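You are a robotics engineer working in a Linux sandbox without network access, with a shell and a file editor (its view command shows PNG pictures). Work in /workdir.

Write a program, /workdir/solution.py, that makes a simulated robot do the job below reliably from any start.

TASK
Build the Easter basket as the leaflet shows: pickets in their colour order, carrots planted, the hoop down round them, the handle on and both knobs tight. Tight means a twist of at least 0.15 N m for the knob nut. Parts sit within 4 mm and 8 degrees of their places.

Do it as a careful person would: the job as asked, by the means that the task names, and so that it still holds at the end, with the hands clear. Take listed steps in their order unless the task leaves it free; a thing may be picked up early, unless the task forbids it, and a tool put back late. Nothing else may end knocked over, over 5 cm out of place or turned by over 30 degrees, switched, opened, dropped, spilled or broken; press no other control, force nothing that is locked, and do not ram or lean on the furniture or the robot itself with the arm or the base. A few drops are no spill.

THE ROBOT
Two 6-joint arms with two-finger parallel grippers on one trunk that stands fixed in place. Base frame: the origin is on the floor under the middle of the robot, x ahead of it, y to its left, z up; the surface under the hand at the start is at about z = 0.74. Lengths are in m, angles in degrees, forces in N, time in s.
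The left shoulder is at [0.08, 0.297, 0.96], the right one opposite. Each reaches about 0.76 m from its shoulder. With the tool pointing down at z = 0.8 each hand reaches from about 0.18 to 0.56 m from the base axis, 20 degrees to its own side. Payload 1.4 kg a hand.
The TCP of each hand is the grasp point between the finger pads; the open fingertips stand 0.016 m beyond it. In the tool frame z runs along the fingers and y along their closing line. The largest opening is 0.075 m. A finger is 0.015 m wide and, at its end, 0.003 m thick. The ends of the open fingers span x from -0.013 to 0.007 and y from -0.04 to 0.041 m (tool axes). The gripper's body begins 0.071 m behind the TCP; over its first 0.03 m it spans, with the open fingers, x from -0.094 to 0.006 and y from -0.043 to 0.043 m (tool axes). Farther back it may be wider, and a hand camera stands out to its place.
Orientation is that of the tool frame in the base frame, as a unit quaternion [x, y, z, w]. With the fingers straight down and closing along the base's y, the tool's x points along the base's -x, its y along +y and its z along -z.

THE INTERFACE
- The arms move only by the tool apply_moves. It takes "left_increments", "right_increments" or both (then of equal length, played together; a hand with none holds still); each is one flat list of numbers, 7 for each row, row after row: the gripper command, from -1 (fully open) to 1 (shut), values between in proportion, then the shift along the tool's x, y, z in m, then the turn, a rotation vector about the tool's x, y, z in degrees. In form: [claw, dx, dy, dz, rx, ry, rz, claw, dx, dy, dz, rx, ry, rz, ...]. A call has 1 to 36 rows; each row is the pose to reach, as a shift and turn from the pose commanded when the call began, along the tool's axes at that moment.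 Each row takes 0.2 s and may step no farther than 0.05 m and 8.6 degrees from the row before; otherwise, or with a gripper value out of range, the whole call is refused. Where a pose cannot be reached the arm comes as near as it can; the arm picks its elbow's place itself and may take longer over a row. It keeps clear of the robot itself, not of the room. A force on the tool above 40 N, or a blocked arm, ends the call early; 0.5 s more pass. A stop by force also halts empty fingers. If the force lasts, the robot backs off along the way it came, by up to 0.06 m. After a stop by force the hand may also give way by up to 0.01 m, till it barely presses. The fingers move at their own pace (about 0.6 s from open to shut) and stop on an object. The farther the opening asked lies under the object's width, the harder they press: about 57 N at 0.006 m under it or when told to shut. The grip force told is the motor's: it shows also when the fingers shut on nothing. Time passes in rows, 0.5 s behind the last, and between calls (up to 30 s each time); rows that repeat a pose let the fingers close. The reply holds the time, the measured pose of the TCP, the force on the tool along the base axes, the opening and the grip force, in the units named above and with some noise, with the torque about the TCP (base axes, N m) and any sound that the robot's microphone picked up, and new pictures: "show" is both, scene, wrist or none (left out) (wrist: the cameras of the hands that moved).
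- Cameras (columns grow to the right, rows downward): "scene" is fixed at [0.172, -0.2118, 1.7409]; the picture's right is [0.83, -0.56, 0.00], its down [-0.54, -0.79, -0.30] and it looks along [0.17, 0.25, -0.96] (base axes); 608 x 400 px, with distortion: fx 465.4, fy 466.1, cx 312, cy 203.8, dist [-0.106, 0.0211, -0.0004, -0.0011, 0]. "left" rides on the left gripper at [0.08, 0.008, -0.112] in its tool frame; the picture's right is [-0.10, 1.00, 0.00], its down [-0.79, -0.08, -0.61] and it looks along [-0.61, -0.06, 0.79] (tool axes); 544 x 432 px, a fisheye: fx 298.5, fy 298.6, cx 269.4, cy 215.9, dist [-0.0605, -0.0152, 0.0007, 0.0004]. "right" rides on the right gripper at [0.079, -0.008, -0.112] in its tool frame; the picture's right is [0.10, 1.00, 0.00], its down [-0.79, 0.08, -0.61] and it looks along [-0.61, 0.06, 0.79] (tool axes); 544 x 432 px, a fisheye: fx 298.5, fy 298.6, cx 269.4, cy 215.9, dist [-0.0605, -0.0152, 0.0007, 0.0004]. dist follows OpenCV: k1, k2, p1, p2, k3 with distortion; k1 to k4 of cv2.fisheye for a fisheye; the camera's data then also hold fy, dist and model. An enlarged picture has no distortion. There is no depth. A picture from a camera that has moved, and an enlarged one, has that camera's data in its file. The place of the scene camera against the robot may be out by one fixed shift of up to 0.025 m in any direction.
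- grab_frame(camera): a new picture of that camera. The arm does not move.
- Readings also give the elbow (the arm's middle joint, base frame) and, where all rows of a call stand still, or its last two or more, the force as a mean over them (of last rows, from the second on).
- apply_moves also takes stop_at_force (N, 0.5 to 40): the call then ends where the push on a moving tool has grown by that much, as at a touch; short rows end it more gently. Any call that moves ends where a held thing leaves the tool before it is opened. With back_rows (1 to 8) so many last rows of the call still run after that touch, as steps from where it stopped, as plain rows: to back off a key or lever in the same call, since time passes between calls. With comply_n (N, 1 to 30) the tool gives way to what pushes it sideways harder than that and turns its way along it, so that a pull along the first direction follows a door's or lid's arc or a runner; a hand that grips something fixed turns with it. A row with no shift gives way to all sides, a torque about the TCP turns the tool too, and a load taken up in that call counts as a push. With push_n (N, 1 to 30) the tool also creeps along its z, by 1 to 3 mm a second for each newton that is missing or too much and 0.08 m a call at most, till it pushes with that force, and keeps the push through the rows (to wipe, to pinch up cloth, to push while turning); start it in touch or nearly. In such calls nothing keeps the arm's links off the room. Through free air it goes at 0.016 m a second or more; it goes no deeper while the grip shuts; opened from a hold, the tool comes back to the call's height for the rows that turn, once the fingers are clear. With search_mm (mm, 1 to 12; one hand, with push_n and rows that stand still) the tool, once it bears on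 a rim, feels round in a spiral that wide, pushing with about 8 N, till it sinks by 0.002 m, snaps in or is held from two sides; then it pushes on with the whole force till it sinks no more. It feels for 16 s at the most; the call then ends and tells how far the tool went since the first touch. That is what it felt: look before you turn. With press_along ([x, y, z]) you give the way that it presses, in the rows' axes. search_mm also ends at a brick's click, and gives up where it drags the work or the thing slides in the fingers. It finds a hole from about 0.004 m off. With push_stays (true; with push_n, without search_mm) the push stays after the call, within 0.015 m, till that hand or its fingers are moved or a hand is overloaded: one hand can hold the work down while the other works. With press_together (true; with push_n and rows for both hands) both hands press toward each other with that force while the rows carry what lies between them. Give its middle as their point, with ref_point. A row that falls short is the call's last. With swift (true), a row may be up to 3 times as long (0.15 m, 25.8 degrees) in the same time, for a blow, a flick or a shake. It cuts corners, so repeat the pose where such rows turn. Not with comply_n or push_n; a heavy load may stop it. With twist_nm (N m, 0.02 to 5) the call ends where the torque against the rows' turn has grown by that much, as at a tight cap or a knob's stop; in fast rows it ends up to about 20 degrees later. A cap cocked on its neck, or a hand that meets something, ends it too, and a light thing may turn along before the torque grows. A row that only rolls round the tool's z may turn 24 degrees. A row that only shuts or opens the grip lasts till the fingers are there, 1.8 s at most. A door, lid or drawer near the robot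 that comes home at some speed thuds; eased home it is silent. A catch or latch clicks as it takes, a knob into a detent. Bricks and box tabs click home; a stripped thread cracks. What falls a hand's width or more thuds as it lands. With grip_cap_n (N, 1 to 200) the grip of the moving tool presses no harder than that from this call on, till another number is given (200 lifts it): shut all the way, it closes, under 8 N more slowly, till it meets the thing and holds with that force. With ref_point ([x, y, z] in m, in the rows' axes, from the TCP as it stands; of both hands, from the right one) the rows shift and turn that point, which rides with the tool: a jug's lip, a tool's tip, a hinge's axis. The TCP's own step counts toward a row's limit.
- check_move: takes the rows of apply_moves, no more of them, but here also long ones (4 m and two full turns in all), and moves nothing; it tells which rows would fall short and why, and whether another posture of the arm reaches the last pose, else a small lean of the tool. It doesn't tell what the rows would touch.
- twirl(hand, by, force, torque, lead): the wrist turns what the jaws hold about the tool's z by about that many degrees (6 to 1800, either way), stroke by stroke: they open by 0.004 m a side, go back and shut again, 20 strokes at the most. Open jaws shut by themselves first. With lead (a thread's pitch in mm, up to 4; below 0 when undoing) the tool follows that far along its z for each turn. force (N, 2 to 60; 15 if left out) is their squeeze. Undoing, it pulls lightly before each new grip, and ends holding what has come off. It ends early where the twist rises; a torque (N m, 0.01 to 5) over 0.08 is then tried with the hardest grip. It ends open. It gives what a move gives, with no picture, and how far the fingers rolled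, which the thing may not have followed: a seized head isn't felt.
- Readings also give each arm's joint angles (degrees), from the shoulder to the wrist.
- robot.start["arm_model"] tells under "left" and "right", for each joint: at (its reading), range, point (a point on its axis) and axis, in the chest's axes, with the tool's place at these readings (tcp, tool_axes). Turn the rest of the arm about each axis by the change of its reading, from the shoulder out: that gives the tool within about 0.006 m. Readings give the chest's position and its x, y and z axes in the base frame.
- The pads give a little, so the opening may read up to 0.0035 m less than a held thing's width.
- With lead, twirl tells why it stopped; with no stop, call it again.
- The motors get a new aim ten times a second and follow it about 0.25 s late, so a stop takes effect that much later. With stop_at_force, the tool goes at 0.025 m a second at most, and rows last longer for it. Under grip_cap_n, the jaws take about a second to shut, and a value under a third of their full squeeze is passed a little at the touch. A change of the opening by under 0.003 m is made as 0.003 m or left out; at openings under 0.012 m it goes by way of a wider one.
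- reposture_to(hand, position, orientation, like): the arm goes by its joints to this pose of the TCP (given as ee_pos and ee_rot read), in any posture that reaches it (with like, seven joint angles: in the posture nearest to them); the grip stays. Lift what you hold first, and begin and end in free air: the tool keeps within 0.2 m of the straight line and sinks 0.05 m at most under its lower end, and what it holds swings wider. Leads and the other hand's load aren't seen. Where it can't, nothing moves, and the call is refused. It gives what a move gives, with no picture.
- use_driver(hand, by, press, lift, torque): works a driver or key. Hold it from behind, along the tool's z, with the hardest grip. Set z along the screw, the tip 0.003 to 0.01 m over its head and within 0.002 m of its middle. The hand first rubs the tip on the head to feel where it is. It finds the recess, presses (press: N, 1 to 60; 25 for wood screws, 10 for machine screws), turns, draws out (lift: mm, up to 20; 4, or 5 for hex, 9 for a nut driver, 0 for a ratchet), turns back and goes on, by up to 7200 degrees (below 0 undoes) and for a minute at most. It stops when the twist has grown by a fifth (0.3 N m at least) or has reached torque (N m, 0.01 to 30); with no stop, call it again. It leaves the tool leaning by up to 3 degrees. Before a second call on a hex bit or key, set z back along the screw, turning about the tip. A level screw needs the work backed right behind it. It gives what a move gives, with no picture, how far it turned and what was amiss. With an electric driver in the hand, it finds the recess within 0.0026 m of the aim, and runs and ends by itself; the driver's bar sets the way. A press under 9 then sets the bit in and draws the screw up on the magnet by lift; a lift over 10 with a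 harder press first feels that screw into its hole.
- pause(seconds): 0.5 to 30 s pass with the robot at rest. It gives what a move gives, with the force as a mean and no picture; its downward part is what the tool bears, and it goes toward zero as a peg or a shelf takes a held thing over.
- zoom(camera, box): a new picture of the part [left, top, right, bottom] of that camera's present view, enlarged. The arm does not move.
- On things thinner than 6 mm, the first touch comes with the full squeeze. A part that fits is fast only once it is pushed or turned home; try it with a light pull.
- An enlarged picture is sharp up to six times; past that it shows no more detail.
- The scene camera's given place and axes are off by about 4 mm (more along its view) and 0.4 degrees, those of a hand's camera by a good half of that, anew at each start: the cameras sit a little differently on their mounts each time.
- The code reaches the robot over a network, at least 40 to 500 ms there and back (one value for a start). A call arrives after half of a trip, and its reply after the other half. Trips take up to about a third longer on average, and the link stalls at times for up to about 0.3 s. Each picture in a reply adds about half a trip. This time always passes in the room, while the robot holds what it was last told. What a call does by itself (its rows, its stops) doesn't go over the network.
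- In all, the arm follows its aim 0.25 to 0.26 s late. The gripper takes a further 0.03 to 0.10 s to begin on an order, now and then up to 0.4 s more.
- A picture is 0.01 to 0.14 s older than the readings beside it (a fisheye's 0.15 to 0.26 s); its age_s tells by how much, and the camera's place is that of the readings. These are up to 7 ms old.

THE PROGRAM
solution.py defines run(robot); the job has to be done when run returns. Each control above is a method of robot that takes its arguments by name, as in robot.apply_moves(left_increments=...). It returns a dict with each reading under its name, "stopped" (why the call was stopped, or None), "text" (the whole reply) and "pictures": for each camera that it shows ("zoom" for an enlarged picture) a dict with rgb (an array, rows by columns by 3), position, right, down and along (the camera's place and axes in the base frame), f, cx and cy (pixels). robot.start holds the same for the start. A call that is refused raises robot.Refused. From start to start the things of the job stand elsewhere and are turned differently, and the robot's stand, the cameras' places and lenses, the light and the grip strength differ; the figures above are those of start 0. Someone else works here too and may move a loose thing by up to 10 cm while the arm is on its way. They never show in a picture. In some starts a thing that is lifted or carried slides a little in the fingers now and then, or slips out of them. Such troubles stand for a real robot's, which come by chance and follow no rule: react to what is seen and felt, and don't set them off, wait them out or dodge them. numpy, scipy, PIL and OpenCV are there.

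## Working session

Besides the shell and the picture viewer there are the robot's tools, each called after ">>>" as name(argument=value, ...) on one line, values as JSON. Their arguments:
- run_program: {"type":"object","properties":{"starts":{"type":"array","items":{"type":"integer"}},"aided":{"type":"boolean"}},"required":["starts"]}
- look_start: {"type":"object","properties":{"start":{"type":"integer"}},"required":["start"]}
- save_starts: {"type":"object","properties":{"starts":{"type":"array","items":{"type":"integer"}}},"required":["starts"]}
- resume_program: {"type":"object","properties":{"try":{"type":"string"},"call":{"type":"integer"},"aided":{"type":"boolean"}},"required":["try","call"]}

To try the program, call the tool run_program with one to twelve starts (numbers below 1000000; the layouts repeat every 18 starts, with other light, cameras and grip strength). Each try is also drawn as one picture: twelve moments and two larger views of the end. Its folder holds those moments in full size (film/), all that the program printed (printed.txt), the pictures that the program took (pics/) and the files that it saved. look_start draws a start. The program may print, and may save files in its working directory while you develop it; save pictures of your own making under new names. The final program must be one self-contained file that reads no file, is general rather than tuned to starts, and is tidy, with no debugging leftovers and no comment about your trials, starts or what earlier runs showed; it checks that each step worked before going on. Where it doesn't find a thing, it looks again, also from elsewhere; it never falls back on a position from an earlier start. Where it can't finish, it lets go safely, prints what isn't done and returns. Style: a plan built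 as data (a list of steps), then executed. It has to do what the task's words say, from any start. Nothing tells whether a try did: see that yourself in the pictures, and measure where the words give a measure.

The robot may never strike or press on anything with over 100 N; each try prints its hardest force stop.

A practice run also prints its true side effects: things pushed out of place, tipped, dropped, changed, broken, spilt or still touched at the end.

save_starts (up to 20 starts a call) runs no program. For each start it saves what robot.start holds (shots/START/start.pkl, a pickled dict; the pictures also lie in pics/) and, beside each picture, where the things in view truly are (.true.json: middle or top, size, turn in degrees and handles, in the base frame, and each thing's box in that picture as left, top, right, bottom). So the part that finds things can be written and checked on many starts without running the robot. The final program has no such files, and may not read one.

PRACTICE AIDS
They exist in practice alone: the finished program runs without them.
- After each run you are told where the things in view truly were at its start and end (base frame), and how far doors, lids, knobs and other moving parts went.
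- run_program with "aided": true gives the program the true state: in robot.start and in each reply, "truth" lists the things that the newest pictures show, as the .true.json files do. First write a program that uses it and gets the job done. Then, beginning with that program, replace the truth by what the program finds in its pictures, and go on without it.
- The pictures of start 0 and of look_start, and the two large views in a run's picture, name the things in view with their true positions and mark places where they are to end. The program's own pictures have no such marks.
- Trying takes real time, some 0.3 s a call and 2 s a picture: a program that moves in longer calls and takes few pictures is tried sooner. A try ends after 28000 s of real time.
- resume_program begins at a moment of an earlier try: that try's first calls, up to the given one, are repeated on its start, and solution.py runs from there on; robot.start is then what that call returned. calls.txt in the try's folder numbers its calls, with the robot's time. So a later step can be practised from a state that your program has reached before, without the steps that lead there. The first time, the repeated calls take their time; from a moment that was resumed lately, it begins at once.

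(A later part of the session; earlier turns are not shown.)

```bash
cd /workdir && cat src/d_arm.py src/h_plan.py src/i_job.py
```

```text
# ---------------------------------------------------------------- the arms' geometry

SHOULDER_AT = {"left": np.array([0.06, 0.3, 0.96]), "right": np.array([0.06, -0.3, 0.96])}
UPPER_ARM, FOREARM, FOREARM_BEND = 0.264, np.hypot(0.245, 0.06), np.arctan2(0.245, 0.06) / DEG
WRIST_LINK, HAND_LENGTH, CRANK = 0.074, 0.1663, 0.044
JOINT_LOW = np.array([-140, -88, -180, -88, -88, -118])
JOINT_HIGH = np.array([140, 118, 175, 88, 88, 118])


def links(hand, q):
    """The frames of the six joints and of the tool, at joint angles q (degrees)."""
    steps = (pose(None, SHOULDER_AT[hand]) @ about("z", q[0]), shift(0.02) @ about("y", q[1]),
             shift(z=UPPER_ARM) @ about("y", q[2] - 90), shift(0.245, 0, 0.06) @ about("y", q[3] - 90),
             shift(z=-WRIST_LINK) @ about("x", q[4]), about("z", q[5]), shift(-CRANK, 0, -HAND_LENGTH) @ DOWN)
    return list(itertools.accumulate(steps, np.matmul))


def tool_at(hand, q):
    return links(hand, q)[-1]


def levers(hand, q):
    """The torque that each joint bears for a force and a moment at the TCP."""
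    *frames, tool = links(hand, q)
    axes = np.array([frame[:3, k] for frame, k in zip(frames, (2, 1, 1, 1, 0, 2))])
    return np.c_[np.cross(axes, tool[:3, 3] - np.array(frames)[:, :3, 3]), axes]


def joints_for(hand, tools):
    """Joint angles for one tool pose or a stack of them; too far a pose gives an overstretched elbow."""
    x, y, z, p = (tools[..., :3, k] for k in range(4))
    wrist = p - HAND_LENGTH * z - CRANK * x - SHOULDER_AT[hand]
    swing = np.arctan2(wrist[..., 1], wrist[..., 0])
    out = np.stack([np.cos(swing), np.sin(swing), 0 * swing], -1)
    side = np.stack([-np.sin(swing), np.cos(swing), 0 * swing], -1)
    pitch = np.arctan2(-(z * out).sum(-1), -z[..., 2])
    r = np.hypot(wrist[..., 0], wrist[..., 1]) - 0.02 + WRIST_LINK * np.sin(pitch)
    h = wrist[..., 2] + WRIST_LINK * np.cos(pitch)
    cosine = (r * r + h * h - UPPER_ARM ** 2 - FOREARM ** 2) / (2 * UPPER_ARM * FOREARM)
    bend = np.arccos(np.clip(cosine, -1, 1))
    shoulder = np.arctan2(r, h) - np.arctan2(FOREARM * np.sin(bend), UPPER_ARM + FOREARM * np.cos(bend))
    elbow = bend + (90 - FOREARM_BEND) * DEG
    q = [swing, shoulder, elbow - np.maximum(cosine - 1, 0), pitch + np.pi - shoulder - elbow,
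         np.arcsin(np.clip((z * side).sum(-1), -1, 1)), np.arctan2(-(x * side).sum(-1), (y * side).sum(-1))]
    return np.stack(q, -1) / DEG


def slack_of(q):
    """Degrees left to the nearest joint limit; toward the stretched elbow, 2 mm of reach count as a degree."""
    bend = (q[..., 2] - 90 + FOREARM_BEND) * DEG
    stretch = np.where(bend > 0, 1 - np.cos(bend), bend) * UPPER_ARM * FOREARM / (UPPER_ARM + FOREARM)
    return np.minimum(np.minimum(q - JOINT_LOW, JOINT_HIGH - q).min(-1), stretch / (2 * MM) - 0.6)


# ---------------------------------------------------------------- choosing hands, grasps and stops on the way

Miss = collections.namedtuple("Miss", "x y height lean turn")


class Seat:
    """A pose in a host (None: the room) to which a thing is lowered.

    `levels` are the heights above it (mm) at which the thing passes an edge, `release` the one at which it is let go,
    `marks` the points of the thing that must meet their holes or posts, `watched` whether the other hand looks on,
    and `spin` the degrees by which the thing is then turned clockwise.
    """

    def __init__(self, host, at, levels=(), release=0.0, marks=((0, 0, 0),), watched=False, spin=0, kind=None):
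        self.host, self.at, self.levels, self.release = host, at, levels, release
        self.marks, self.watched, self.spin, self.kind = np.array(marks, float), watched, spin, kind
        self.hover = max(levels, default=0) + 16

    def pose(self):
        return self.host.pose() @ self.at if self.host else self.at

    def miss(self, thing):
        """How far the thing is off, in mm and degrees."""
        off = inverse(self.pose()) @ thing.pose()
        turned = wrapped(yaw_of(off), 360 / len(thing.kind.variants)) * (not thing.kind.round)
        return Miss(*off[:3, 3] / MM, lean_of(off), turned)

    def has(self, thing):
        miss = self.miss(thing)
        return thing.seat is self and np.linalg.norm(miss[:3]) < 3.5 and np.hypot(miss.lean, miss.turn) < 7.5

    def next_aim(self, blocked):
        """The offset (x, y, turn) at which the thing will likeliest go in, given those at which it did not."""
        def near(a, b):
            d = (a[:, None] - b)[..., None]
            x, y, _ = self.marks.T * DEG
            return np.hypot(d[..., 0, :] - d[..., 2, :] * y, d[..., 1, :] + d[..., 2, :] * x).max(-1) < 0.6

        if not blocked:
            return np.zeros(3)
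        offsets = np.random.default_rng(0).normal(size=(900, 3)) * (1, 1, 0.4 * (len(self.marks) > 1))
        offsets *= 0.6 + 0.04 * len(blocked)
        return offsets[np.argmax(near(offsets, offsets) @ 0.25 ** near(offsets, np.array(blocked)).sum(1))]


HAND_CORNERS = np.array([(x, y * s, z, 1000) for s in (-1, 1) for x, y, z in (
    (6, 16, 16), (-3, 16, 16), (-21, 18, -4), (-96, 43, -47), (6, 43, -60), (104, 24, -114), (-82, 27, -205))]).T * MM


def reach_costs(hand, seats, grasps, variants, margin=2.5):
    """How ill each grasp suits the arm at each seat, in each of the thing's equal turns; infinite if not at all."""
    poses = np.array([at_mm(z=seat.release) @ seat.pose() for seat in seats])
    tools = poses[:, None, None] @ (variants @ np.array([g.at for g in grasps])[:, None])
    above = np.array([at_mm(z=seat.hover - seat.release) for seat in seats])[:, None, None] @ tools
    behind = tools @ np.array([at_mm(z=-g.approach) for g in grasps])[:, None]
    slack = np.min([hand.slack(t) for t in (tools, above, behind)], 0)
    cost = np.array([g.cost for g in grasps])[:, None] + 2.5 * np.exp(-np.maximum(slack, 0) / 6)
    cost = np.where((slack > margin) & ((tools[..., 2, :] @ HAND_CORNERS).min(-1) > TABLE - 0.5 * MM), cost, np.inf)
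    for k, seat in enumerate(seats):
        if seat.spin:
            cost[k] = np.max([np.roll(cost[k], n, -1) for n in range(seat.spin * len(variants) // 360 + 1)], 0)
    return cost


def crowding(cell, hand, thing, seat, grasp, variant, cloud):
    """How ill a grasp suits the surroundings of a seat: how near it comes to them, and how much they hide."""
    place = at_mm(z=seat.release) @ seat.pose()
    riders = [carry(place @ inverse(thing.pose()) @ t.pose(), t.shape.skin) for t in cell.things if t.rides_on(thing)]
    cloud, body, tool = np.vstack([cloud, *riders]), open_hand(round(grasp.open)), place @ variant @ grasp.at
    room = hand.room(open_hand(round(grasp.width)), tool, cloud, 10 * MM, floor=0)
    for near in (tool, tool @ at_mm(z=-grasp.approach / 2), tool @ at_mm(z=-grasp.approach),
                 *(at_mm(z=h) @ tool for h in np.arange(seat.hover - seat.release, 0, -20)),
                 *(place @ about("z", -a) @ variant @ grasp.at for a in range(seat.spin, 0, -15))):
        room = min(room, hand.room(body, near, cloud, 10 * MM, floor=0))
        if room < 1.5 * MM:
            return np.inf
    camera = at_mm(z=8) @ tool @ cell.mounts[hand.name]
    screens = [screen for screen in cell.screens(camera, thing) if not screen[2]]
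    outline = Outline(cell.lenses[hand.name], thing.shape, inverse(camera) @ at_mm(z=8) @ place, screens, 1)
    return 4 * (1 - room / (10 * MM)) ** 2 + 6 * max(0.85 - outline.count / max(outline.whole, 1), 0)


@functools.lru_cache(maxsize=None)
def open_hand(opening):
    return Body([(hand_shape(opening), np.eye(4))])


def plan_moves(cell, thing, goal, stops):
    """The cheapest way to get a thing to its goal: its cost, and (seat, hand, grasp, variant) for each take and put."""
    hands, grasps, variants = list(cell.hands.values()), list(thing.kind.grasps), thing.kind.variants
    seats = [Seat(None, thing.pose(), [thing.depth()]), goal, *stops]
    costs = np.stack([reach_costs(hand, seats, grasps, variants) for hand in hands], 1)
    if thing.parent in hands:
        grasps.append(copy.copy(thing.parent.grasp))
        grasps[-1].at, grasps[-1].cost = inverse(thing.at), 0.0
        held = [reach_costs(hand, seats, grasps[-1:], variants, 0 if hand is thing.parent else np.inf) for hand in hands]
        costs = np.concatenate([costs, np.stack(held, 1)], 2)
        costs[0] = np.inf
        costs[0, hands.index(thing.parent), -1, 0] = 0
    costs[1] += np.array([3.0 * g.rough for g in grasps])[:, None]
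    checked, clouds = costs == 0, [cell.cloud(hand, thing) for hand in hands]
    for _ in range(600):
        best = costs.min(-1).reshape(len(seats), -1)
        to_go = np.where(np.arange(len(seats)) == 1, 0, np.inf)
        for _ in range(4):
            holding = (best + to_go[:, None]).min(0)
            to_go[2:] = (best[2:] + holding).min(1) + 7
        total, here, moves = (best[0] + holding).min(), 0, []
        if not np.isfinite(total):
            break
        while here != 1 and len(moves) < 10:
            way = (best[here] + holding).argmin()
            there = (best[:, way] + to_go).argmin()
            moves += [(s, *divmod(way, len(grasps))) for s in (here, there)]
            here = there
        moves = [(*move, costs[move].argmin()) for move in moves]
        if all(checked[move] for move in moves):
            return total, [(seats[s], hands[h], grasps[g], variants[v]) for s, h, g, v in moves]
        for s, h, g, v in {move for move in moves if not checked[move]}:
            costs[s, h, g, v] += crowding(cell, hands[h], thing, seats[s], grasps[g], variants[v], clouds[h]) - 0.2
            checked[s, h, g, v] = True
    return np.inf, []


def plan_strokes(cell, nut, goal):
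    """The best way to screw a nut down: the hand, the grasp, the variant to begin in, and the degrees of a stroke."""
    hands, grasps, variants, best = list(cell.hands.values()), nut.kind.grasps, nut.kind.variants, (np.inf, None)
    clouds = [cell.cloud(hand, nut) for hand in hands]
    for spin in (165, 135, 105, 75, 45):
        seat = Seat(goal.host, goal.at, spin=spin)
        costs = np.array([reach_costs(hand, [seat], grasps, variants)[0] for hand in hands]) + 700 / spin
        for h, g, v in zip(*np.unravel_index(np.argsort(costs, None)[:80], costs.shape)):
            if costs[h, g, v] < best[0]:
                cost = costs[h, g, v] + crowding(cell, hands[h], nut, seat, grasps[g], variants[v], clouds[h])
                best = min(best, (cost, (hands[h], grasps[g], variants[v], spin)), key=lambda option: option[0])
    if best[1] is None:
        raise Trouble("no way to turn the knob nut")
    return best[1]


def table_room(cell, without=(), taken=()):
    """For each cell of AREA, how far it is from the things, from outlines that are taken, and from unknown table."""
    def filled(points):
        image = np.zeros(AREA.shape[:2], np.uint8)
        return cv2.fillConvexPoly(image, cv2.convexHull(np.stack(cell_of(points)[::-1], -1).astype(np.int32)), 1)

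    free = cv2.dilate(filled(cell.ground), np.ones((9, 9), np.uint8))
    standing = [t for t in cell.things if t.found and t.kind.paint not in ("trunk", "leaflet") and t.parent is None]
    for points in [t.corners() for t in standing if t not in without] + list(taken):
        free[filled(points) > 0] = 0
    return cv2.distanceTransform(free, cv2.DIST_L2, 5) * GRID


def resting_places(room, kind, rest, stride, turns):
    """Poses all over the table in which a thing could rest, and the room that each leaves round it."""
    footprint = np.unique(np.rint(carry(rest, kind.shape.skin)[:, :2] / (2 * GRID)), axis=0) * 2 * GRID
    spots = AREA[::stride, ::stride][room[::stride, ::stride] > 0]
    poses = [lying(x, y, yaw) @ rest for yaw in turns for x, y in spots]
    left = [room[cell_of(spots[:, None] + footprint @ about("z", yaw)[:2, :2].T)].min(1) for yaw in turns]
    return np.array(poses), np.concatenate(left)


# ---------------------------------------------------------------- the work

class Lost(Trouble):
    """A thing is not where it was believed to be."""

    def __init__(self, thing):
        super().__init__(f"the {thing.name} is not where it was")
        thing.found = False


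SEATED = doubt((0.4, 0.4, 0.4), (1.5, 1.5, 1.0))
LOOKOUTS = ((0.30, 0.23, 0, -5), (0.30, 0.04, -15, -5), (0.42, 0.12, -10, 12))
SPARE_LOOKOUTS = ((0.36, 0.30, -60, 10), (0.34, -0.02, 30, 10), (0.45, 0.2, -90, 20), (0.27, 0.12, -70, 0))
KIT_AREA = (abs(AREA - (0.42, -0.04)) < (0.29, 0.42)).all(-1)


class Finder:
    """Finds the things of the kit, at first and whenever one has got away."""

    def __init__(self, robot):
        self.cell = cell = Cell(robot)
        self.hands = list(cell.hands.values())
        self.loose = [cell.add(kind) for kind in ("base", "picket rack", "carrot rack", "hoop", "handle", "knob nut", "knob nut")]
        self.base, self.picket_rack, self.carrot_rack = self.loose[:3]
        self.pickets = [cell.add(colour + " picket") for colour in COLOURS * 2]
        self.carrots = [cell.add("carrot") for _ in RACK_HOLES]
        self.rack_slots = [Seat(self.picket_rack, at, [12.7]) for at in RACK_SLOTS]
        self.rack_holes = [Seat(self.carrot_rack, at, [12.7]) for at in RACK_HOLES]
        self.goals = []
        for thing, seat in zip(self.pickets + self.carrots, self.rack_slots + self.rack_holes):
            self.settle(thing, seat)

    @staticmethod
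    def settle(thing, seat, offset=np.eye(4)):
        thing.put(seat.host, seat.at @ offset, SEATED)
        thing.seat = seat

    def rise(self, hand):
        """Straight up, till the hand and what it holds are above the whole kit."""
        low = carry(hand.pose(), hand.body().corners)[:, 2].min()
        for height in np.diff(np.linspace(0, max(TABLE + 0.2 - low, 0), 3)):
            if height > 5 * MM:
                hand.glide(hand.raised(hand.pose(), height), 12 * MM)

    def scene_views(self, middles, size):
        for hand in self.hands:
            self.rise(hand)
            hand.park()
        for middle in middles:
            yield self.cell.view("scene", np.r_[middle[:2], TABLE] + ring(size / 2, 0))

    def lookout_views(self, lookouts, hands):
        for hand in hands:
            for x, y, yaw, tilt in lookouts:
                tool = shift(x, y * hand.side, 0.97) @ grasp_frame(yaw * hand.side, tilt)
                try:
                    hand.travel(hand.raised(tool, 0.07 * bool(hand.held())), None if hand.held() else 75)
                except Trouble:
                    continue
                yield self.wide_view(hand)
            hand.park()

    def wide_view(self, hand):
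        view = self.cell.view(hand.name)
        if not hand.held():
            self.cell.measure_fingers(view)
        return view

    def colours_in(self, view):
        """How much of each colour a view shows at the top of each picket in the rack."""
        back = inverse(self.cell.cameras[view.camera].pose())
        tops = np.array([carry(back @ seat.pose(), block((-6, 0, 6), (0,), (68, 74, 80)) * MM) for seat in self.rack_slots])
        return np.array([(sampled(view.painted(c), view.project(tops)) * view.shows(tops)).mean(1) for c in COLOURS * 2])

    def survey(self):
        """Find everything, and let both arms learn their errors from it."""
        cell, colours = self.cell, np.zeros((8, 8))
        views = itertools.chain(self.scene_views([(0.42, y) for y in (0.15, -0.03, -0.21)], 0.5),
                                self.lookout_views(LOOKOUTS, self.hands[::-1]), [None],
                                self.lookout_views(SPARE_LOOKOUTS, self.hands))
        for view in views:
            order = linear_sum_assignment(-colours)[1]
            if view is None and all(t.found for t in self.loose) and colours[range(8), order].min() > 0.7:
                break
            for thing in sorted(self.loose, key=lambda t: not t.found) if view else ():
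                if thing.found:
                    cell.measure(view, thing)
                elif cell.spot(view, thing, KIT_AREA, thing.kind.rests[:1]):
                    for rider in cell.things:
                        rider.found |= rider.rides_on(thing)
            if view and self.picket_rack.found:
                colours += self.colours_in(view)
        for hand in self.hands:
            hand.park()
        missing = [t.name for t in self.loose if not t.found]
        if missing:
            raise Trouble("not found: " + ", ".join(missing))
        for picket, slot in zip(self.pickets, order):
            self.settle(picket, self.rack_slots[slot])
        cell.note_ground(*self.loose)

    def free_seats(self, thing):
        """The empty slots or holes that the thing would go into."""
        family = next((group for group in (self.pickets, self.carrots) if thing in group), [thing])
        seats = self.rack_slots if thing in self.pickets else self.rack_holes if thing in self.carrots else []
        seats = seats + [goal for goal in self.goals if goal.kind in [t.kind for t in family]]
        return [seat for seat in seats if not any(t.seat is seat for t in self.cell.things if t is not thing)]

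    def near_views(self, point):
        for hand in self.hands:
            if np.linalg.norm((hand.pose()[:3, 3] - point)[:2]) < 0.25:
                self.rise(hand)
                yield self.wide_view(hand)

    def in_a_seat(self, view, thing):
        before = thing.pose()
        for seat in self.free_seats(thing):
            self.settle(thing, seat)
            if seat.host.found and self.cell.measure(view, thing):
                thing.found = True
                return True
        thing.put(None, before, np.zeros((6, 6)))
        return False

    def locate(self, thing):
        """Find a thing again that is not where it was."""
        cell, last = self.cell, thing.middle()
        thing.put(None, thing.pose(), np.zeros((6, 6)))
        allowed = np.linalg.norm(AREA - last[:2], axis=-1) < 0.3
        hands = sorted(self.hands, key=lambda hand: -hand.side * last[1])
        for view in itertools.chain(self.near_views(last), self.scene_views([last], 0.36),
                                    self.lookout_views(LOOKOUTS + SPARE_LOOKOUTS, hands)):
            self.measure_all(view)
            if cell.spot(view, thing, allowed, thing.kind.rests) or self.in_a_seat(view, thing):
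                if thing in self.loose:
                    cell.note_ground(thing)
                return
        raise Trouble(f"the {thing.name} is nowhere to be seen")

    def measure_all(self, view, first=()):
        """Measure these things and then all that stand on the table; returns what came of the first."""
        seen = [self.cell.measure(view, thing) for thing in first]
        for thing in self.loose:
            if thing.found and thing.parent is None and thing not in first:
                self.cell.measure(view, thing)
        return seen

    def call_witness(self, worker, marks, keep_out=np.zeros((0, 3))):
        """Bring the idle hand to where its camera sees the marks from another side; None if there is no such place."""
        hand = next(other for other in self.hands if other is not worker)
        middle, cloud, options = marks.mean(0), np.vstack([self.cell.cloud(hand), keep_out]), []
        things = cKDTree(self.cell.cloud(worker))
        first = unit((middle - self.cell.cameras[worker.name].pose()[:3, 3]) * (1, 1, 0))
        for yaw, dip, distance in itertools.product(range(0, 360, 15), (15, 25, 35, 45), (0.25, 0.3, 0.35, 0.42)):
            sight = (about("z", yaw) @ about("y", dip))[:3, 0]
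            eye, frame = middle - distance * sight, grasp_frame(yaw, 68 - dip)
            tool = shift(*eye) @ frame @ shift(*-self.cell.mounts[hand.name][:3, 3])
            options.append((abs(sight @ first) + dip / 80 + 2 * distance, eye, tool))
        slack = hand.slack(np.array([tool for _, _, tool in options]))
        for _, eye, tool in sorted(itertools.compress(options, slack > 4), key=lambda option: option[0]):
            rays = np.linspace(marks + (eye - marks) * 0.12, middle + (eye - middle) * 0.5, 30).reshape(-1, 3)
            if (hand.room(open_hand(75), tool, cloud, 50 * MM) > 45 * MM and things.query(rays)[0].min() > 12 * MM
                    and worker.room(open_hand(round(worker.width)), worker.pose(), rays) > 5 * MM):
                with contextlib.suppress(Trouble):
                    hand.travel(tool, 75)
                    return hand
        return None

    def look(self, hand, *things, marks=None):
        """Measure things with a hand's camera, enlarged on the marks if there are any. Raises if one is gone."""
        things, seen = [thing for thing in things if thing], [None]
        if marks is not None:
            view = self.cell.view(hand.name, marks)
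            seen = [self.cell.measure(view, thing) for thing in things]
        if marks is None or False in seen:
            seen = self.measure_all(self.wide_view(hand), things)
        if False in seen:
            raise Lost(things[seen.index(False)])
        return all(seen)
```

```bash
cd /workdir && cat src/j_hands.py src/k_build.py src/z_main.py
```

```text
PRESS = 10.0
TIGHT_TWIST, JOINT_DRAG, TWIST_PER_DEGREE = 0.15, 0.1, 0.01
TIGHT_READING = 1.5 * TIGHT_TWIST + JOINT_DRAG


class Handler(Finder):
    """Takes things and puts them into their seats."""

    def approach(self, hand, thing, grasp, variant):
        """Bring the open fingers round a thing, looking on the way."""
        def tool(back):
            return thing.pose() @ variant @ grasp.at @ at_mm(z=-back)

        for other in self.hands:
            if other is not hand:
                other.park()
        hand.travel(tool(grasp.approach), grasp.open)
        self.look(hand, thing.parent, thing)
        if np.linalg.norm(gap(tool(0), hand.pose())[:2]) > 3 * MM:
            hand.glide(tool(grasp.approach), free=True)
            self.look(hand, thing.parent, thing)
        hand.glide(tool(18), 4 * MM, free=True)
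        self.look_closely(hand, thing.parent, thing)
        hand.glide(tool(0), 4 * MM)

    def look_closely(self, hand, host, thing):
        self.look(hand, host, thing, marks=thing.corners() if thing.shape.size < 0.12 else None)

    def pinch(self, hand, thing, grasp, variant):
        self.look_closely(hand, thing.parent, thing)
        tool = thing.pose() @ variant @ grasp.at
        if np.linalg.norm(gap(tool, hand.pose())[:3] * (1, 1, 0.6)) > 1.2 * MM:
            hand.glide(tool, 2 * MM)
        hand.grip(grasp.shut)
        if not hand.holds(grasp):
            raise Trouble(f"the fingers missed the {thing.name}")

    def take(self, hand, thing, grasp, variant):
        try:
            self.approach(hand, thing, grasp, variant)
            self.pinch(hand, thing, grasp, variant)
        except Trouble:
            grasp.cost += 0.7 * thing.found
            self.withdraw(hand, grasp)
            raise
        self.hold(hand, thing, grasp, variant)

    def hold(self, hand, thing, grasp, variant):
        """The fingers have closed and centred the thing between them; lift it clear."""
        depth, host = thing.depth(), thing.parent
        off = gap(variant @ grasp.at, inverse(thing.pose()) @ hand.pose()) * (1, 0, 1, 0, 1, 0) * (not grasp.rough)
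        at = inverse(nudged(grasp.at if thing.kind.round else variant @ grasp.at, off))
        thing.put(hand, at, doubt_at(at, (1, 0.2, 1), (4, 3, 2) if grasp.rough else (0.3, 1.5, 0.4)))
        hand.grasp = grasp
        if host:
            self.jostle(host)
        hand.glide(at_mm(z=depth + 14) @ hand.pose(), 3 * MM)
        self.look_closely(hand, host, thing)

    def feel_for(self, hand, thing):
        """A thing is still in the fingers, but not as it was: measure it there anew."""
        self.rise(hand)
        view, before = self.wide_view(hand), thing.at
        for wider in (4, 16):
            thing.put(hand, before, thing.unrest() * wider + doubt(1, 2))
            if self.cell.measure(view, thing):
                break
        else:
            thing.put(hand, before, thing.unrest())
        thing.found = True

    @staticmethod
    def jostle(thing, millimetres=0.7):
        """A touch may have shifted what the thing stands on."""
        while thing.parent:
            thing = thing.parent
        thing.loosen(doubt_at(pose(thing.at[:3, :3]), (millimetres, millimetres, 0), (0, 0, 0.6 * millimetres)))

    def let_go(self, hand, grasp):
        """Open, and draw the fingers back the way they came."""
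        hand.ease()
        hand.grip(grasp.open)
        hand.glide(hand.raised(hand.pose() @ at_mm(z=-grasp.approach), 0), 5 * MM)

    def withdraw(self, hand, grasp):
        """Let go, if the fingers are round anything at all."""
        if hand.room(hand.body(), hand.pose(), self.cell.cloud(hand)) < 12 * MM or hand.opening < grasp.open:
            self.let_go(hand, grasp)

    def lower(self, hand, thing, seat, variant):
        """Bring a held thing over its seat and down past every edge on the way."""
        def tool(height, aim=(0, 0, 0)):
            return at_mm(z=height) @ seat.pose() @ at_mm(*aim[:2]) @ about("z", aim[2]) @ variant @ inverse(thing.at)

        def marks(level):
            around = block((-25, 25), (-25, 25), (-12 - 70 * seat.watched, 25))
            return carry(at_mm(z=level) @ seat.pose(), (seat.marks[:, None] + around).reshape(-1, 3) * MM)

        def watch(level):
            for onlooker in filter(None, (witness, hand)):
                self.look(onlooker, seat.host, thing, marks=marks(level))

        def other_hand():
            skin = hand_shape(round(hand.width)).skin
            keep_out = [carry(tool(0) if not seat.spin else spun(tool(0), seat.pose()[:3, 3], a), skin) for a in range(0, seat.spin + 1, 30)]
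            return self.call_witness(hand, carry(at_mm(z=seat.levels[-1]) @ seat.pose(), seat.marks * MM), np.vstack(keep_out))

        hand.travel(tool(seat.hover))
        self.look(hand, seat.host, thing)
        witness = other_hand() if seat.watched else None
        for level in seat.levels:
            blocked, drift = [], np.zeros(3)
            while len(blocked) < 21:
                aim, anew = seat.next_aim(blocked), len(blocked) % 3 == 0 or len(blocked) == 1
                hand.glide(tool(level + (13 if anew else 8), aim - drift), 3 * MM)
                if len(blocked) == 3 and not seat.watched:
                    witness = other_hand()
                if anew:
                    watch(level)
                hand.glide(tool(level - 8, aim - drift), 4 * MM)
                self.jostle(seat.host)
                if seat.spin:
                    watch(level)
                miss = seat.miss(thing)
                if miss.height < max(level - 3.5, seat.release + 1.5):
                    break
                blocked.append(np.array([miss.x, miss.y, miss.turn]))
                drift += np.clip(blocked[-1] - aim, -1, 1) * (0.4, 0.4, 0.4 * (len(seat.marks) > 1))
                thing.loosen(thing.unrest() / 100)
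            else:
                hand.glide(tool(seat.hover), 3 * MM)
                raise Trouble(f"the {thing.name} does not go down")
        if not seat.spin:
            hand.glide(tool(seat.release - 3 * (seat.release == 0)), 2 * MM)
        if seat.miss(thing).height > seat.release + 4:
            hand.glide(tool(seat.hover), 3 * MM)
            raise Trouble(f"the {thing.name} stops short of its seat")

    def place(self, hand, thing, seat, variant):
        self.lower(hand, thing, seat, variant)
        if seat.host:
            self.settle(thing, seat, variant)
        else:
            miss = seat.at @ variant @ inverse(thing.pose())
            at = spun(seat.at @ variant, seat.at[:3, 3], yaw_of(miss))
            at[:2, 3] = thing.pose()[:2, 3]
            thing.put(None, at, doubt_at(pose(at[:3, :3]), (5, 5, 0.2), (0.05, 0.05, 3)))
        self.let_go(hand, hand.grasp)
        self.look(hand, seat.host, thing)

    def screw_on(self, hand, nut, seat, variant):
        """Set a nut on its stud and give it a first turn."""
        self.lower(hand, nut, seat, variant)
        self.settle(nut, seat, at_mm(z=seat.release))
        try:
            self.stroke(hand, nut, seat.spin)
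        finally:
            self.let_go(hand, hand.grasp)

    def stroke(self, hand, nut, degrees):
        """Turn a gripped nut, pressing down so that the basket stays put. Returns the turn made and the twist felt."""
        start, done, twist = hand.pose(), 0.0, 0.0
        axis = carry(start, carry(inverse(start), nut.middle()) * (1, 0, 1))
        while done < degrees and twist < TIGHT_READING:
            free = (nut.seat.miss(nut).height - 1.5) / PITCH * 360
            step = min(degrees - done, max(free, np.clip((TIGHT_READING + 0.03 - twist) / TWIST_PER_DEGREE, 5, 24)))
            angles = np.r_[np.linspace(done, done + step, int(step / 7) + 2)[1:], [done + step] * 2]
            hand.sweep([spun(start, axis, a) for a in angles], press=PRESS)
            done, twist = done + step, hand.moment[2]
            nut.at = nut.at @ at_mm(z=-step / 360 * PITCH)
        nut.loosen(doubt((0, 0, 0.15), 0))
        self.jostle(nut, 2.5)
        return done, twist

    def tighten(self, nut, seat):
        """Screw a nut down stroke by stroke, till it resists with the twist that is asked for."""
        hand, grasp, variant, spin = plan_strokes(self.cell, nut, seat)
        try:
            self.approach(hand, nut, grasp, variant)
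            for _ in range(int(9 * 360 / spin)):
                self.pinch(hand, nut, grasp, variant)
                done, twist = self.stroke(hand, nut, spin)
                if twist >= TIGHT_READING:
                    return
                hand.ease()
                hand.grip(grasp.open)
                self.look_closely(hand, seat.host, nut)
                hand.sweep([nut.pose() @ about("z", -a) @ variant @ grasp.at for a in np.r_[np.arange(done - 15, 0, -15), 0, 0]], swift=True)
            raise Trouble("the knob nut does not get tight")
        finally:
            self.withdraw(hand, grasp)

    def stops(self, thing, goal):
        """Where the thing might be put down on its way, to be taken anew."""
        seats = [seat for seat in self.free_seats(thing) if seat is not goal and seat is not thing.seat]
        room, rng = table_room(self.cell, [thing]), np.random.default_rng(0)
        for rest in thing.kind.rests[thing in self.pickets + self.carrots:]:
            poses, left = resting_places(room, thing.kind, rest, 5, range(0, 360, 30))
            seats += [Seat(None, at) for at in rng.permutation(poses[left > 18 * MM])[:60]]
        return seats

    def spare_place(self, thing):
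        """The nearest place at which a held thing can be put down."""
        for seat in sorted(self.stops(thing, None), key=lambda seat: np.linalg.norm(seat.pose()[:3, 3] - thing.middle())):
            if plan_moves(self.cell, thing, seat, [])[1]:
                return seat
        raise Trouble(f"no room for the {thing.name}")

    def moves_for(self, thing, goal):
        cost, moves = plan_moves(self.cell, thing, goal, [])
        if cost < 10 + 6 * (thing.parent in self.hands) or moves and thing is self.base:
            return cost, moves
        return plan_moves(self.cell, thing, goal, self.stops(thing, goal))

    def bring(self, thing, goal, finish):
        """Take the thing and carry it to its goal, by way of stops if need be; `finish` puts it there."""
        for _ in range(8):
            moves = self.moves_for(thing, goal)[1]
            if not moves:
                raise Trouble(f"no way to bring the {thing.name}")
            seat, hand, grasp, variant = moves[thing.parent in self.hands]
            if thing.parent is not hand:
                self.take(hand, thing, grasp, variant)
            elif seat is goal:
                return finish(hand, thing, seat, variant)
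            else:
                self.place(hand, thing, seat, variant)
        raise Trouble(f"the {thing.name} does not get to its place")


# ---------------------------------------------------------------- the plan

Step = collections.namedtuple("Step", "title parts seat action finish", defaults=("place", None))
PATIENCE = 8
SUNK, INTO_HOLE = PLATE - HOLE_DEPTH, {"levels": [HOLE_DEPTH]}
OVER_POSTS = {"marks": [(-POST_X, 0, 0), (POST_X, 0, 0)], "watched": True}
NUT_SEAT = POST_TOP + HANDLE_FOOT

PLAN = [
    Step("far row of pickets", [(f"{c} picket", (x, ROW_Y, SUNK)) for c, x in zip(COLOURS[::-1], SLOT_X)], INTO_HOLE),
    Step("carrots", [("carrot", (x, 0, SUNK)) for x in HOLE_X], INTO_HOLE),
    Step("near row of pickets", [(f"{c} picket", (x, -ROW_Y, SUNK)) for c, x in zip(COLOURS, SLOT_X)], INTO_HOLE),
    Step("hoop", [("hoop", (0, 0, SHOULDER))], {"levels": [STUD_TOP - SHOULDER, POST_TOP - SHOULDER], "release": 27.0, **OVER_POSTS}),
    Step("handle", [("handle", (0, 0, POST_TOP))], {"levels": [STUD_TOP - POST_TOP], **OVER_POSTS}),
    Step("knobs", [("knob nut", (x, 0, NUT_SEAT)) for x in (-POST_X, POST_X)],
         {"levels": [STUD_TOP - NUT_SEAT], "release": 6.0, "watched": True, "spin": 75}, "screw_on", "tighten"),
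]


class Builder(Handler):
    """Works through the plan."""

    def __init__(self, robot, plan):
        super().__init__(robot)
        self.plan, self.fitted = plan, {}
        self.seats = [[Seat(self.base, at_mm(*at), kind=self.cell.kinds[kind], **step.seat) for kind, at in step.parts]
                      for step in plan]
        self.goals = sum(self.seats, [])

    def spare(self, goal):
        return [t for t in self.cell.things if t.kind is goal.kind and t not in self.fitted.values()]

    def awkwardness(self, poses, goals):
        """How ill the base at each of these poses would suit the worst of these goals."""
        worst = np.zeros(len(poses))
        for goal in goals:
            if goal not in self.fitted:
                grasps = [g for g in goal.kind.grasps if g.cost < 1.3 and not g.rough][::1 + goal.kind.round]
                variants = goal.kind.variants[::1 + 2 * goal.kind.round]
                now = [Seat(None, t.pose()) for t in self.spare(goal)]
                then = [Seat(None, at @ goal.at, goal.levels, goal.release, spin=2 * goal.spin) for at in poses]
                costs = []
                for hand in self.hands:
                    taking = reach_costs(hand, now, grasps, variants).min((0, 2))
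                    taking = np.minimum(taking, 5 if self.spare(goal)[0] in self.loose else np.inf) - [g.cost for g in grasps]
                    costs.append((taking + reach_costs(hand, then, grasps, variants).min(2)).min(1))
                worst = np.maximum(worst, np.min(costs, 0))
        return worst

    def station(self, needed, later):
        """A better place for the base, if the arms would ill reach the needed goals where it stands."""
        now = self.awkwardness([self.base.pose()], needed)[0]
        if now < 2.2:
            return None
        poses, room = resting_places(table_room(self.cell, [self.base]), self.base.kind, np.eye(4), 3, range(0, 180, 15))
        poses, room = poses[room > 8 * MM], room[room > 8 * MM]
        cost = self.awkwardness(poses, needed)
        poses, room, cost = (a[cost < min(now - 0.8, 9)] for a in (poses, room, cost))
        if len(poses):
            cost += 4 * np.exp(-room / (12 * MM)) + sum(0.7 * np.minimum(self.awkwardness(poses, goals), 5) for goals in later)
        options = [(extra + plan_moves(self.cell, self.base, Seat(None, at), [])[0] / 2, k, at)
                   for k, (extra, at) in enumerate(sorted(zip(cost, poses), key=lambda pair: pair[0])[:25])]
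        return Seat(None, min(options)[2]) if options and np.isfinite(min(options)[0]) else None

    def face_away(self):
        """The base is the same either way round; its far row is the one farther from the picket rack's arm."""
        away = self.base.pose()[:3, 3] - SHOULDER_AT["left" if self.picket_rack.pose()[1, 3] > 0 else "right"]
        if self.base.pose()[:3, 1] @ away < 0:
            for goal in self.goals:
                goal.at = about("z", 180) @ goal.at @ about("z", 180)

    def next_part(self, goals):
        """The goal farthest from the arm first, so that no neighbour hides it, and the handiest part for it."""
        for goal in goals:
            for thing in self.spare(goal):
                if thing.seat is goal:
                    return goal, thing
        held = [hand.held() for hand in self.hands]
        goals = [goal for goal in goals if set(held) & set(self.spare(goal))] or goals
        goal = max(goals, key=lambda g: np.linalg.norm(g.pose()[:3, 3] - SHOULDER_AT["left"]))
        return goal, min(self.spare(goal), key=lambda thing: -1 if thing in held else self.moves_for(thing, goal)[0])

    def take_stock(self):
        """After trouble: notice what has left the fingers, and find whatever has got away."""
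        for hand in self.hands:
            thing = hand.held()
            if thing and not hand.holds(hand.grasp):
                thing.found = False
                thing.put(None, thing.pose(), np.zeros((6, 6)))
                self.let_go(hand, hand.grasp)
            elif thing and not thing.found:
                self.feel_for(hand, thing)
        for thing in self.loose + self.pickets + self.carrots:
            if not thing.found:
                self.locate(thing)
        self.fitted = {goal: thing for goal, thing in self.fitted.items() if goal.has(thing)}

    def advance(self, k):
        """Fit one more part of step k."""
        step, todo = self.plan[k], [goal for goal in self.seats[k] if goal not in self.fitted]
        held = next(filter(None, (hand.held() for hand in self.hands)), None)
        if held is None or held is self.base:
            upto = len(self.plan) if step.title == "handle" else k + 1
            station = self.station(sum(self.seats[k:upto], []), self.seats[upto:])
            if station or held:
                self.bring(self.base, station or self.spare_place(held), self.place)
            if not self.fitted:
                self.face_away()
        elif held.kind not in [goal.kind for goal in todo]:
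            self.bring(held, self.spare_place(held), self.place)
        goal, thing = self.next_part(todo)
        if not (step.finish and thing.seat is goal):
            self.bring(thing, goal, getattr(self, step.action))
        if step.finish:
            getattr(self, step.finish)(thing, goal)
        if not goal.has(thing):
            raise Trouble(f"the {thing.name} does not sit right")
        self.fitted[goal] = thing

    def inspect(self):
        """Look the basket over, and doubt each part that no view confirms."""
        verdicts = {thing: [] for thing in self.fitted.values()}
        for other in self.hands:
            hand = self.call_witness(other, carry(self.base.pose(), [(0, 0, 0.19)]))
            if hand:
                self.look(hand, self.base)
                view = self.cell.view(hand.name, self.base.corners())
                for thing, seen in verdicts.items():
                    seen.append(self.cell.measure(view, thing))
            if all(True in seen for seen in verdicts.values()):
                break
        for thing, seen in verdicts.items():
            if False in seen and True not in seen:
                raise Lost(thing)

    def undone(self):
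        return [k for k, goals in enumerate(self.seats) if any(goal not in self.fitted for goal in goals)]

    def work(self):
        """Do the steps in their order, each checked before the next, trying again after trouble."""
        troubles, checked, record = 0, 0, 0
        while troubles < PATIENCE and checked < len(self.plan):
            try:
                if not self.cell.backdrop.found:
                    self.survey()
                self.take_stock()
                k = min(self.undone(), default=len(self.plan))
                if checked < k:
                    self.inspect()
                    checked = k if all(goal.has(thing) for goal, thing in self.fitted.items()) else checked
                else:
                    checked = k
                    self.advance(k)
                if len(self.fitted) > record:
                    troubles, record = 0, len(self.fitted)
            except Trouble as trouble:
                troubles += 1
                print(f"Trying again: {trouble}.")

    def stand_back(self):
        """Put down what is held, and take the hands away."""
        for hand in self.hands:
            thing = hand.held()
            with contextlib.suppress(Trouble):
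                if thing:
                    self.bring(thing, self.spare_place(thing), self.place)
            with contextlib.suppress(Trouble):
                if hand.held():
                    hand.glide(shift(z=TABLE - thing.corners()[:, 2].min()) @ hand.pose(), stop_at_force=8)
            with contextlib.suppress(Trouble):
                if hand.held():
                    thing.put(None, thing.pose(), SEATED)
                    self.let_go(hand, hand.grasp)
                hand.park()


def run(robot):
    builder = Builder(robot, PLAN)
    try:
        builder.work()
    except Exception as error:
        print(f"Stopped by {error!r}.")
    builder.stand_back()
    undone = [PLAN[k].title for k in builder.undone()]
    print(f"Not done: {', '.join(undone)}." if undone else "The basket is built.")
```

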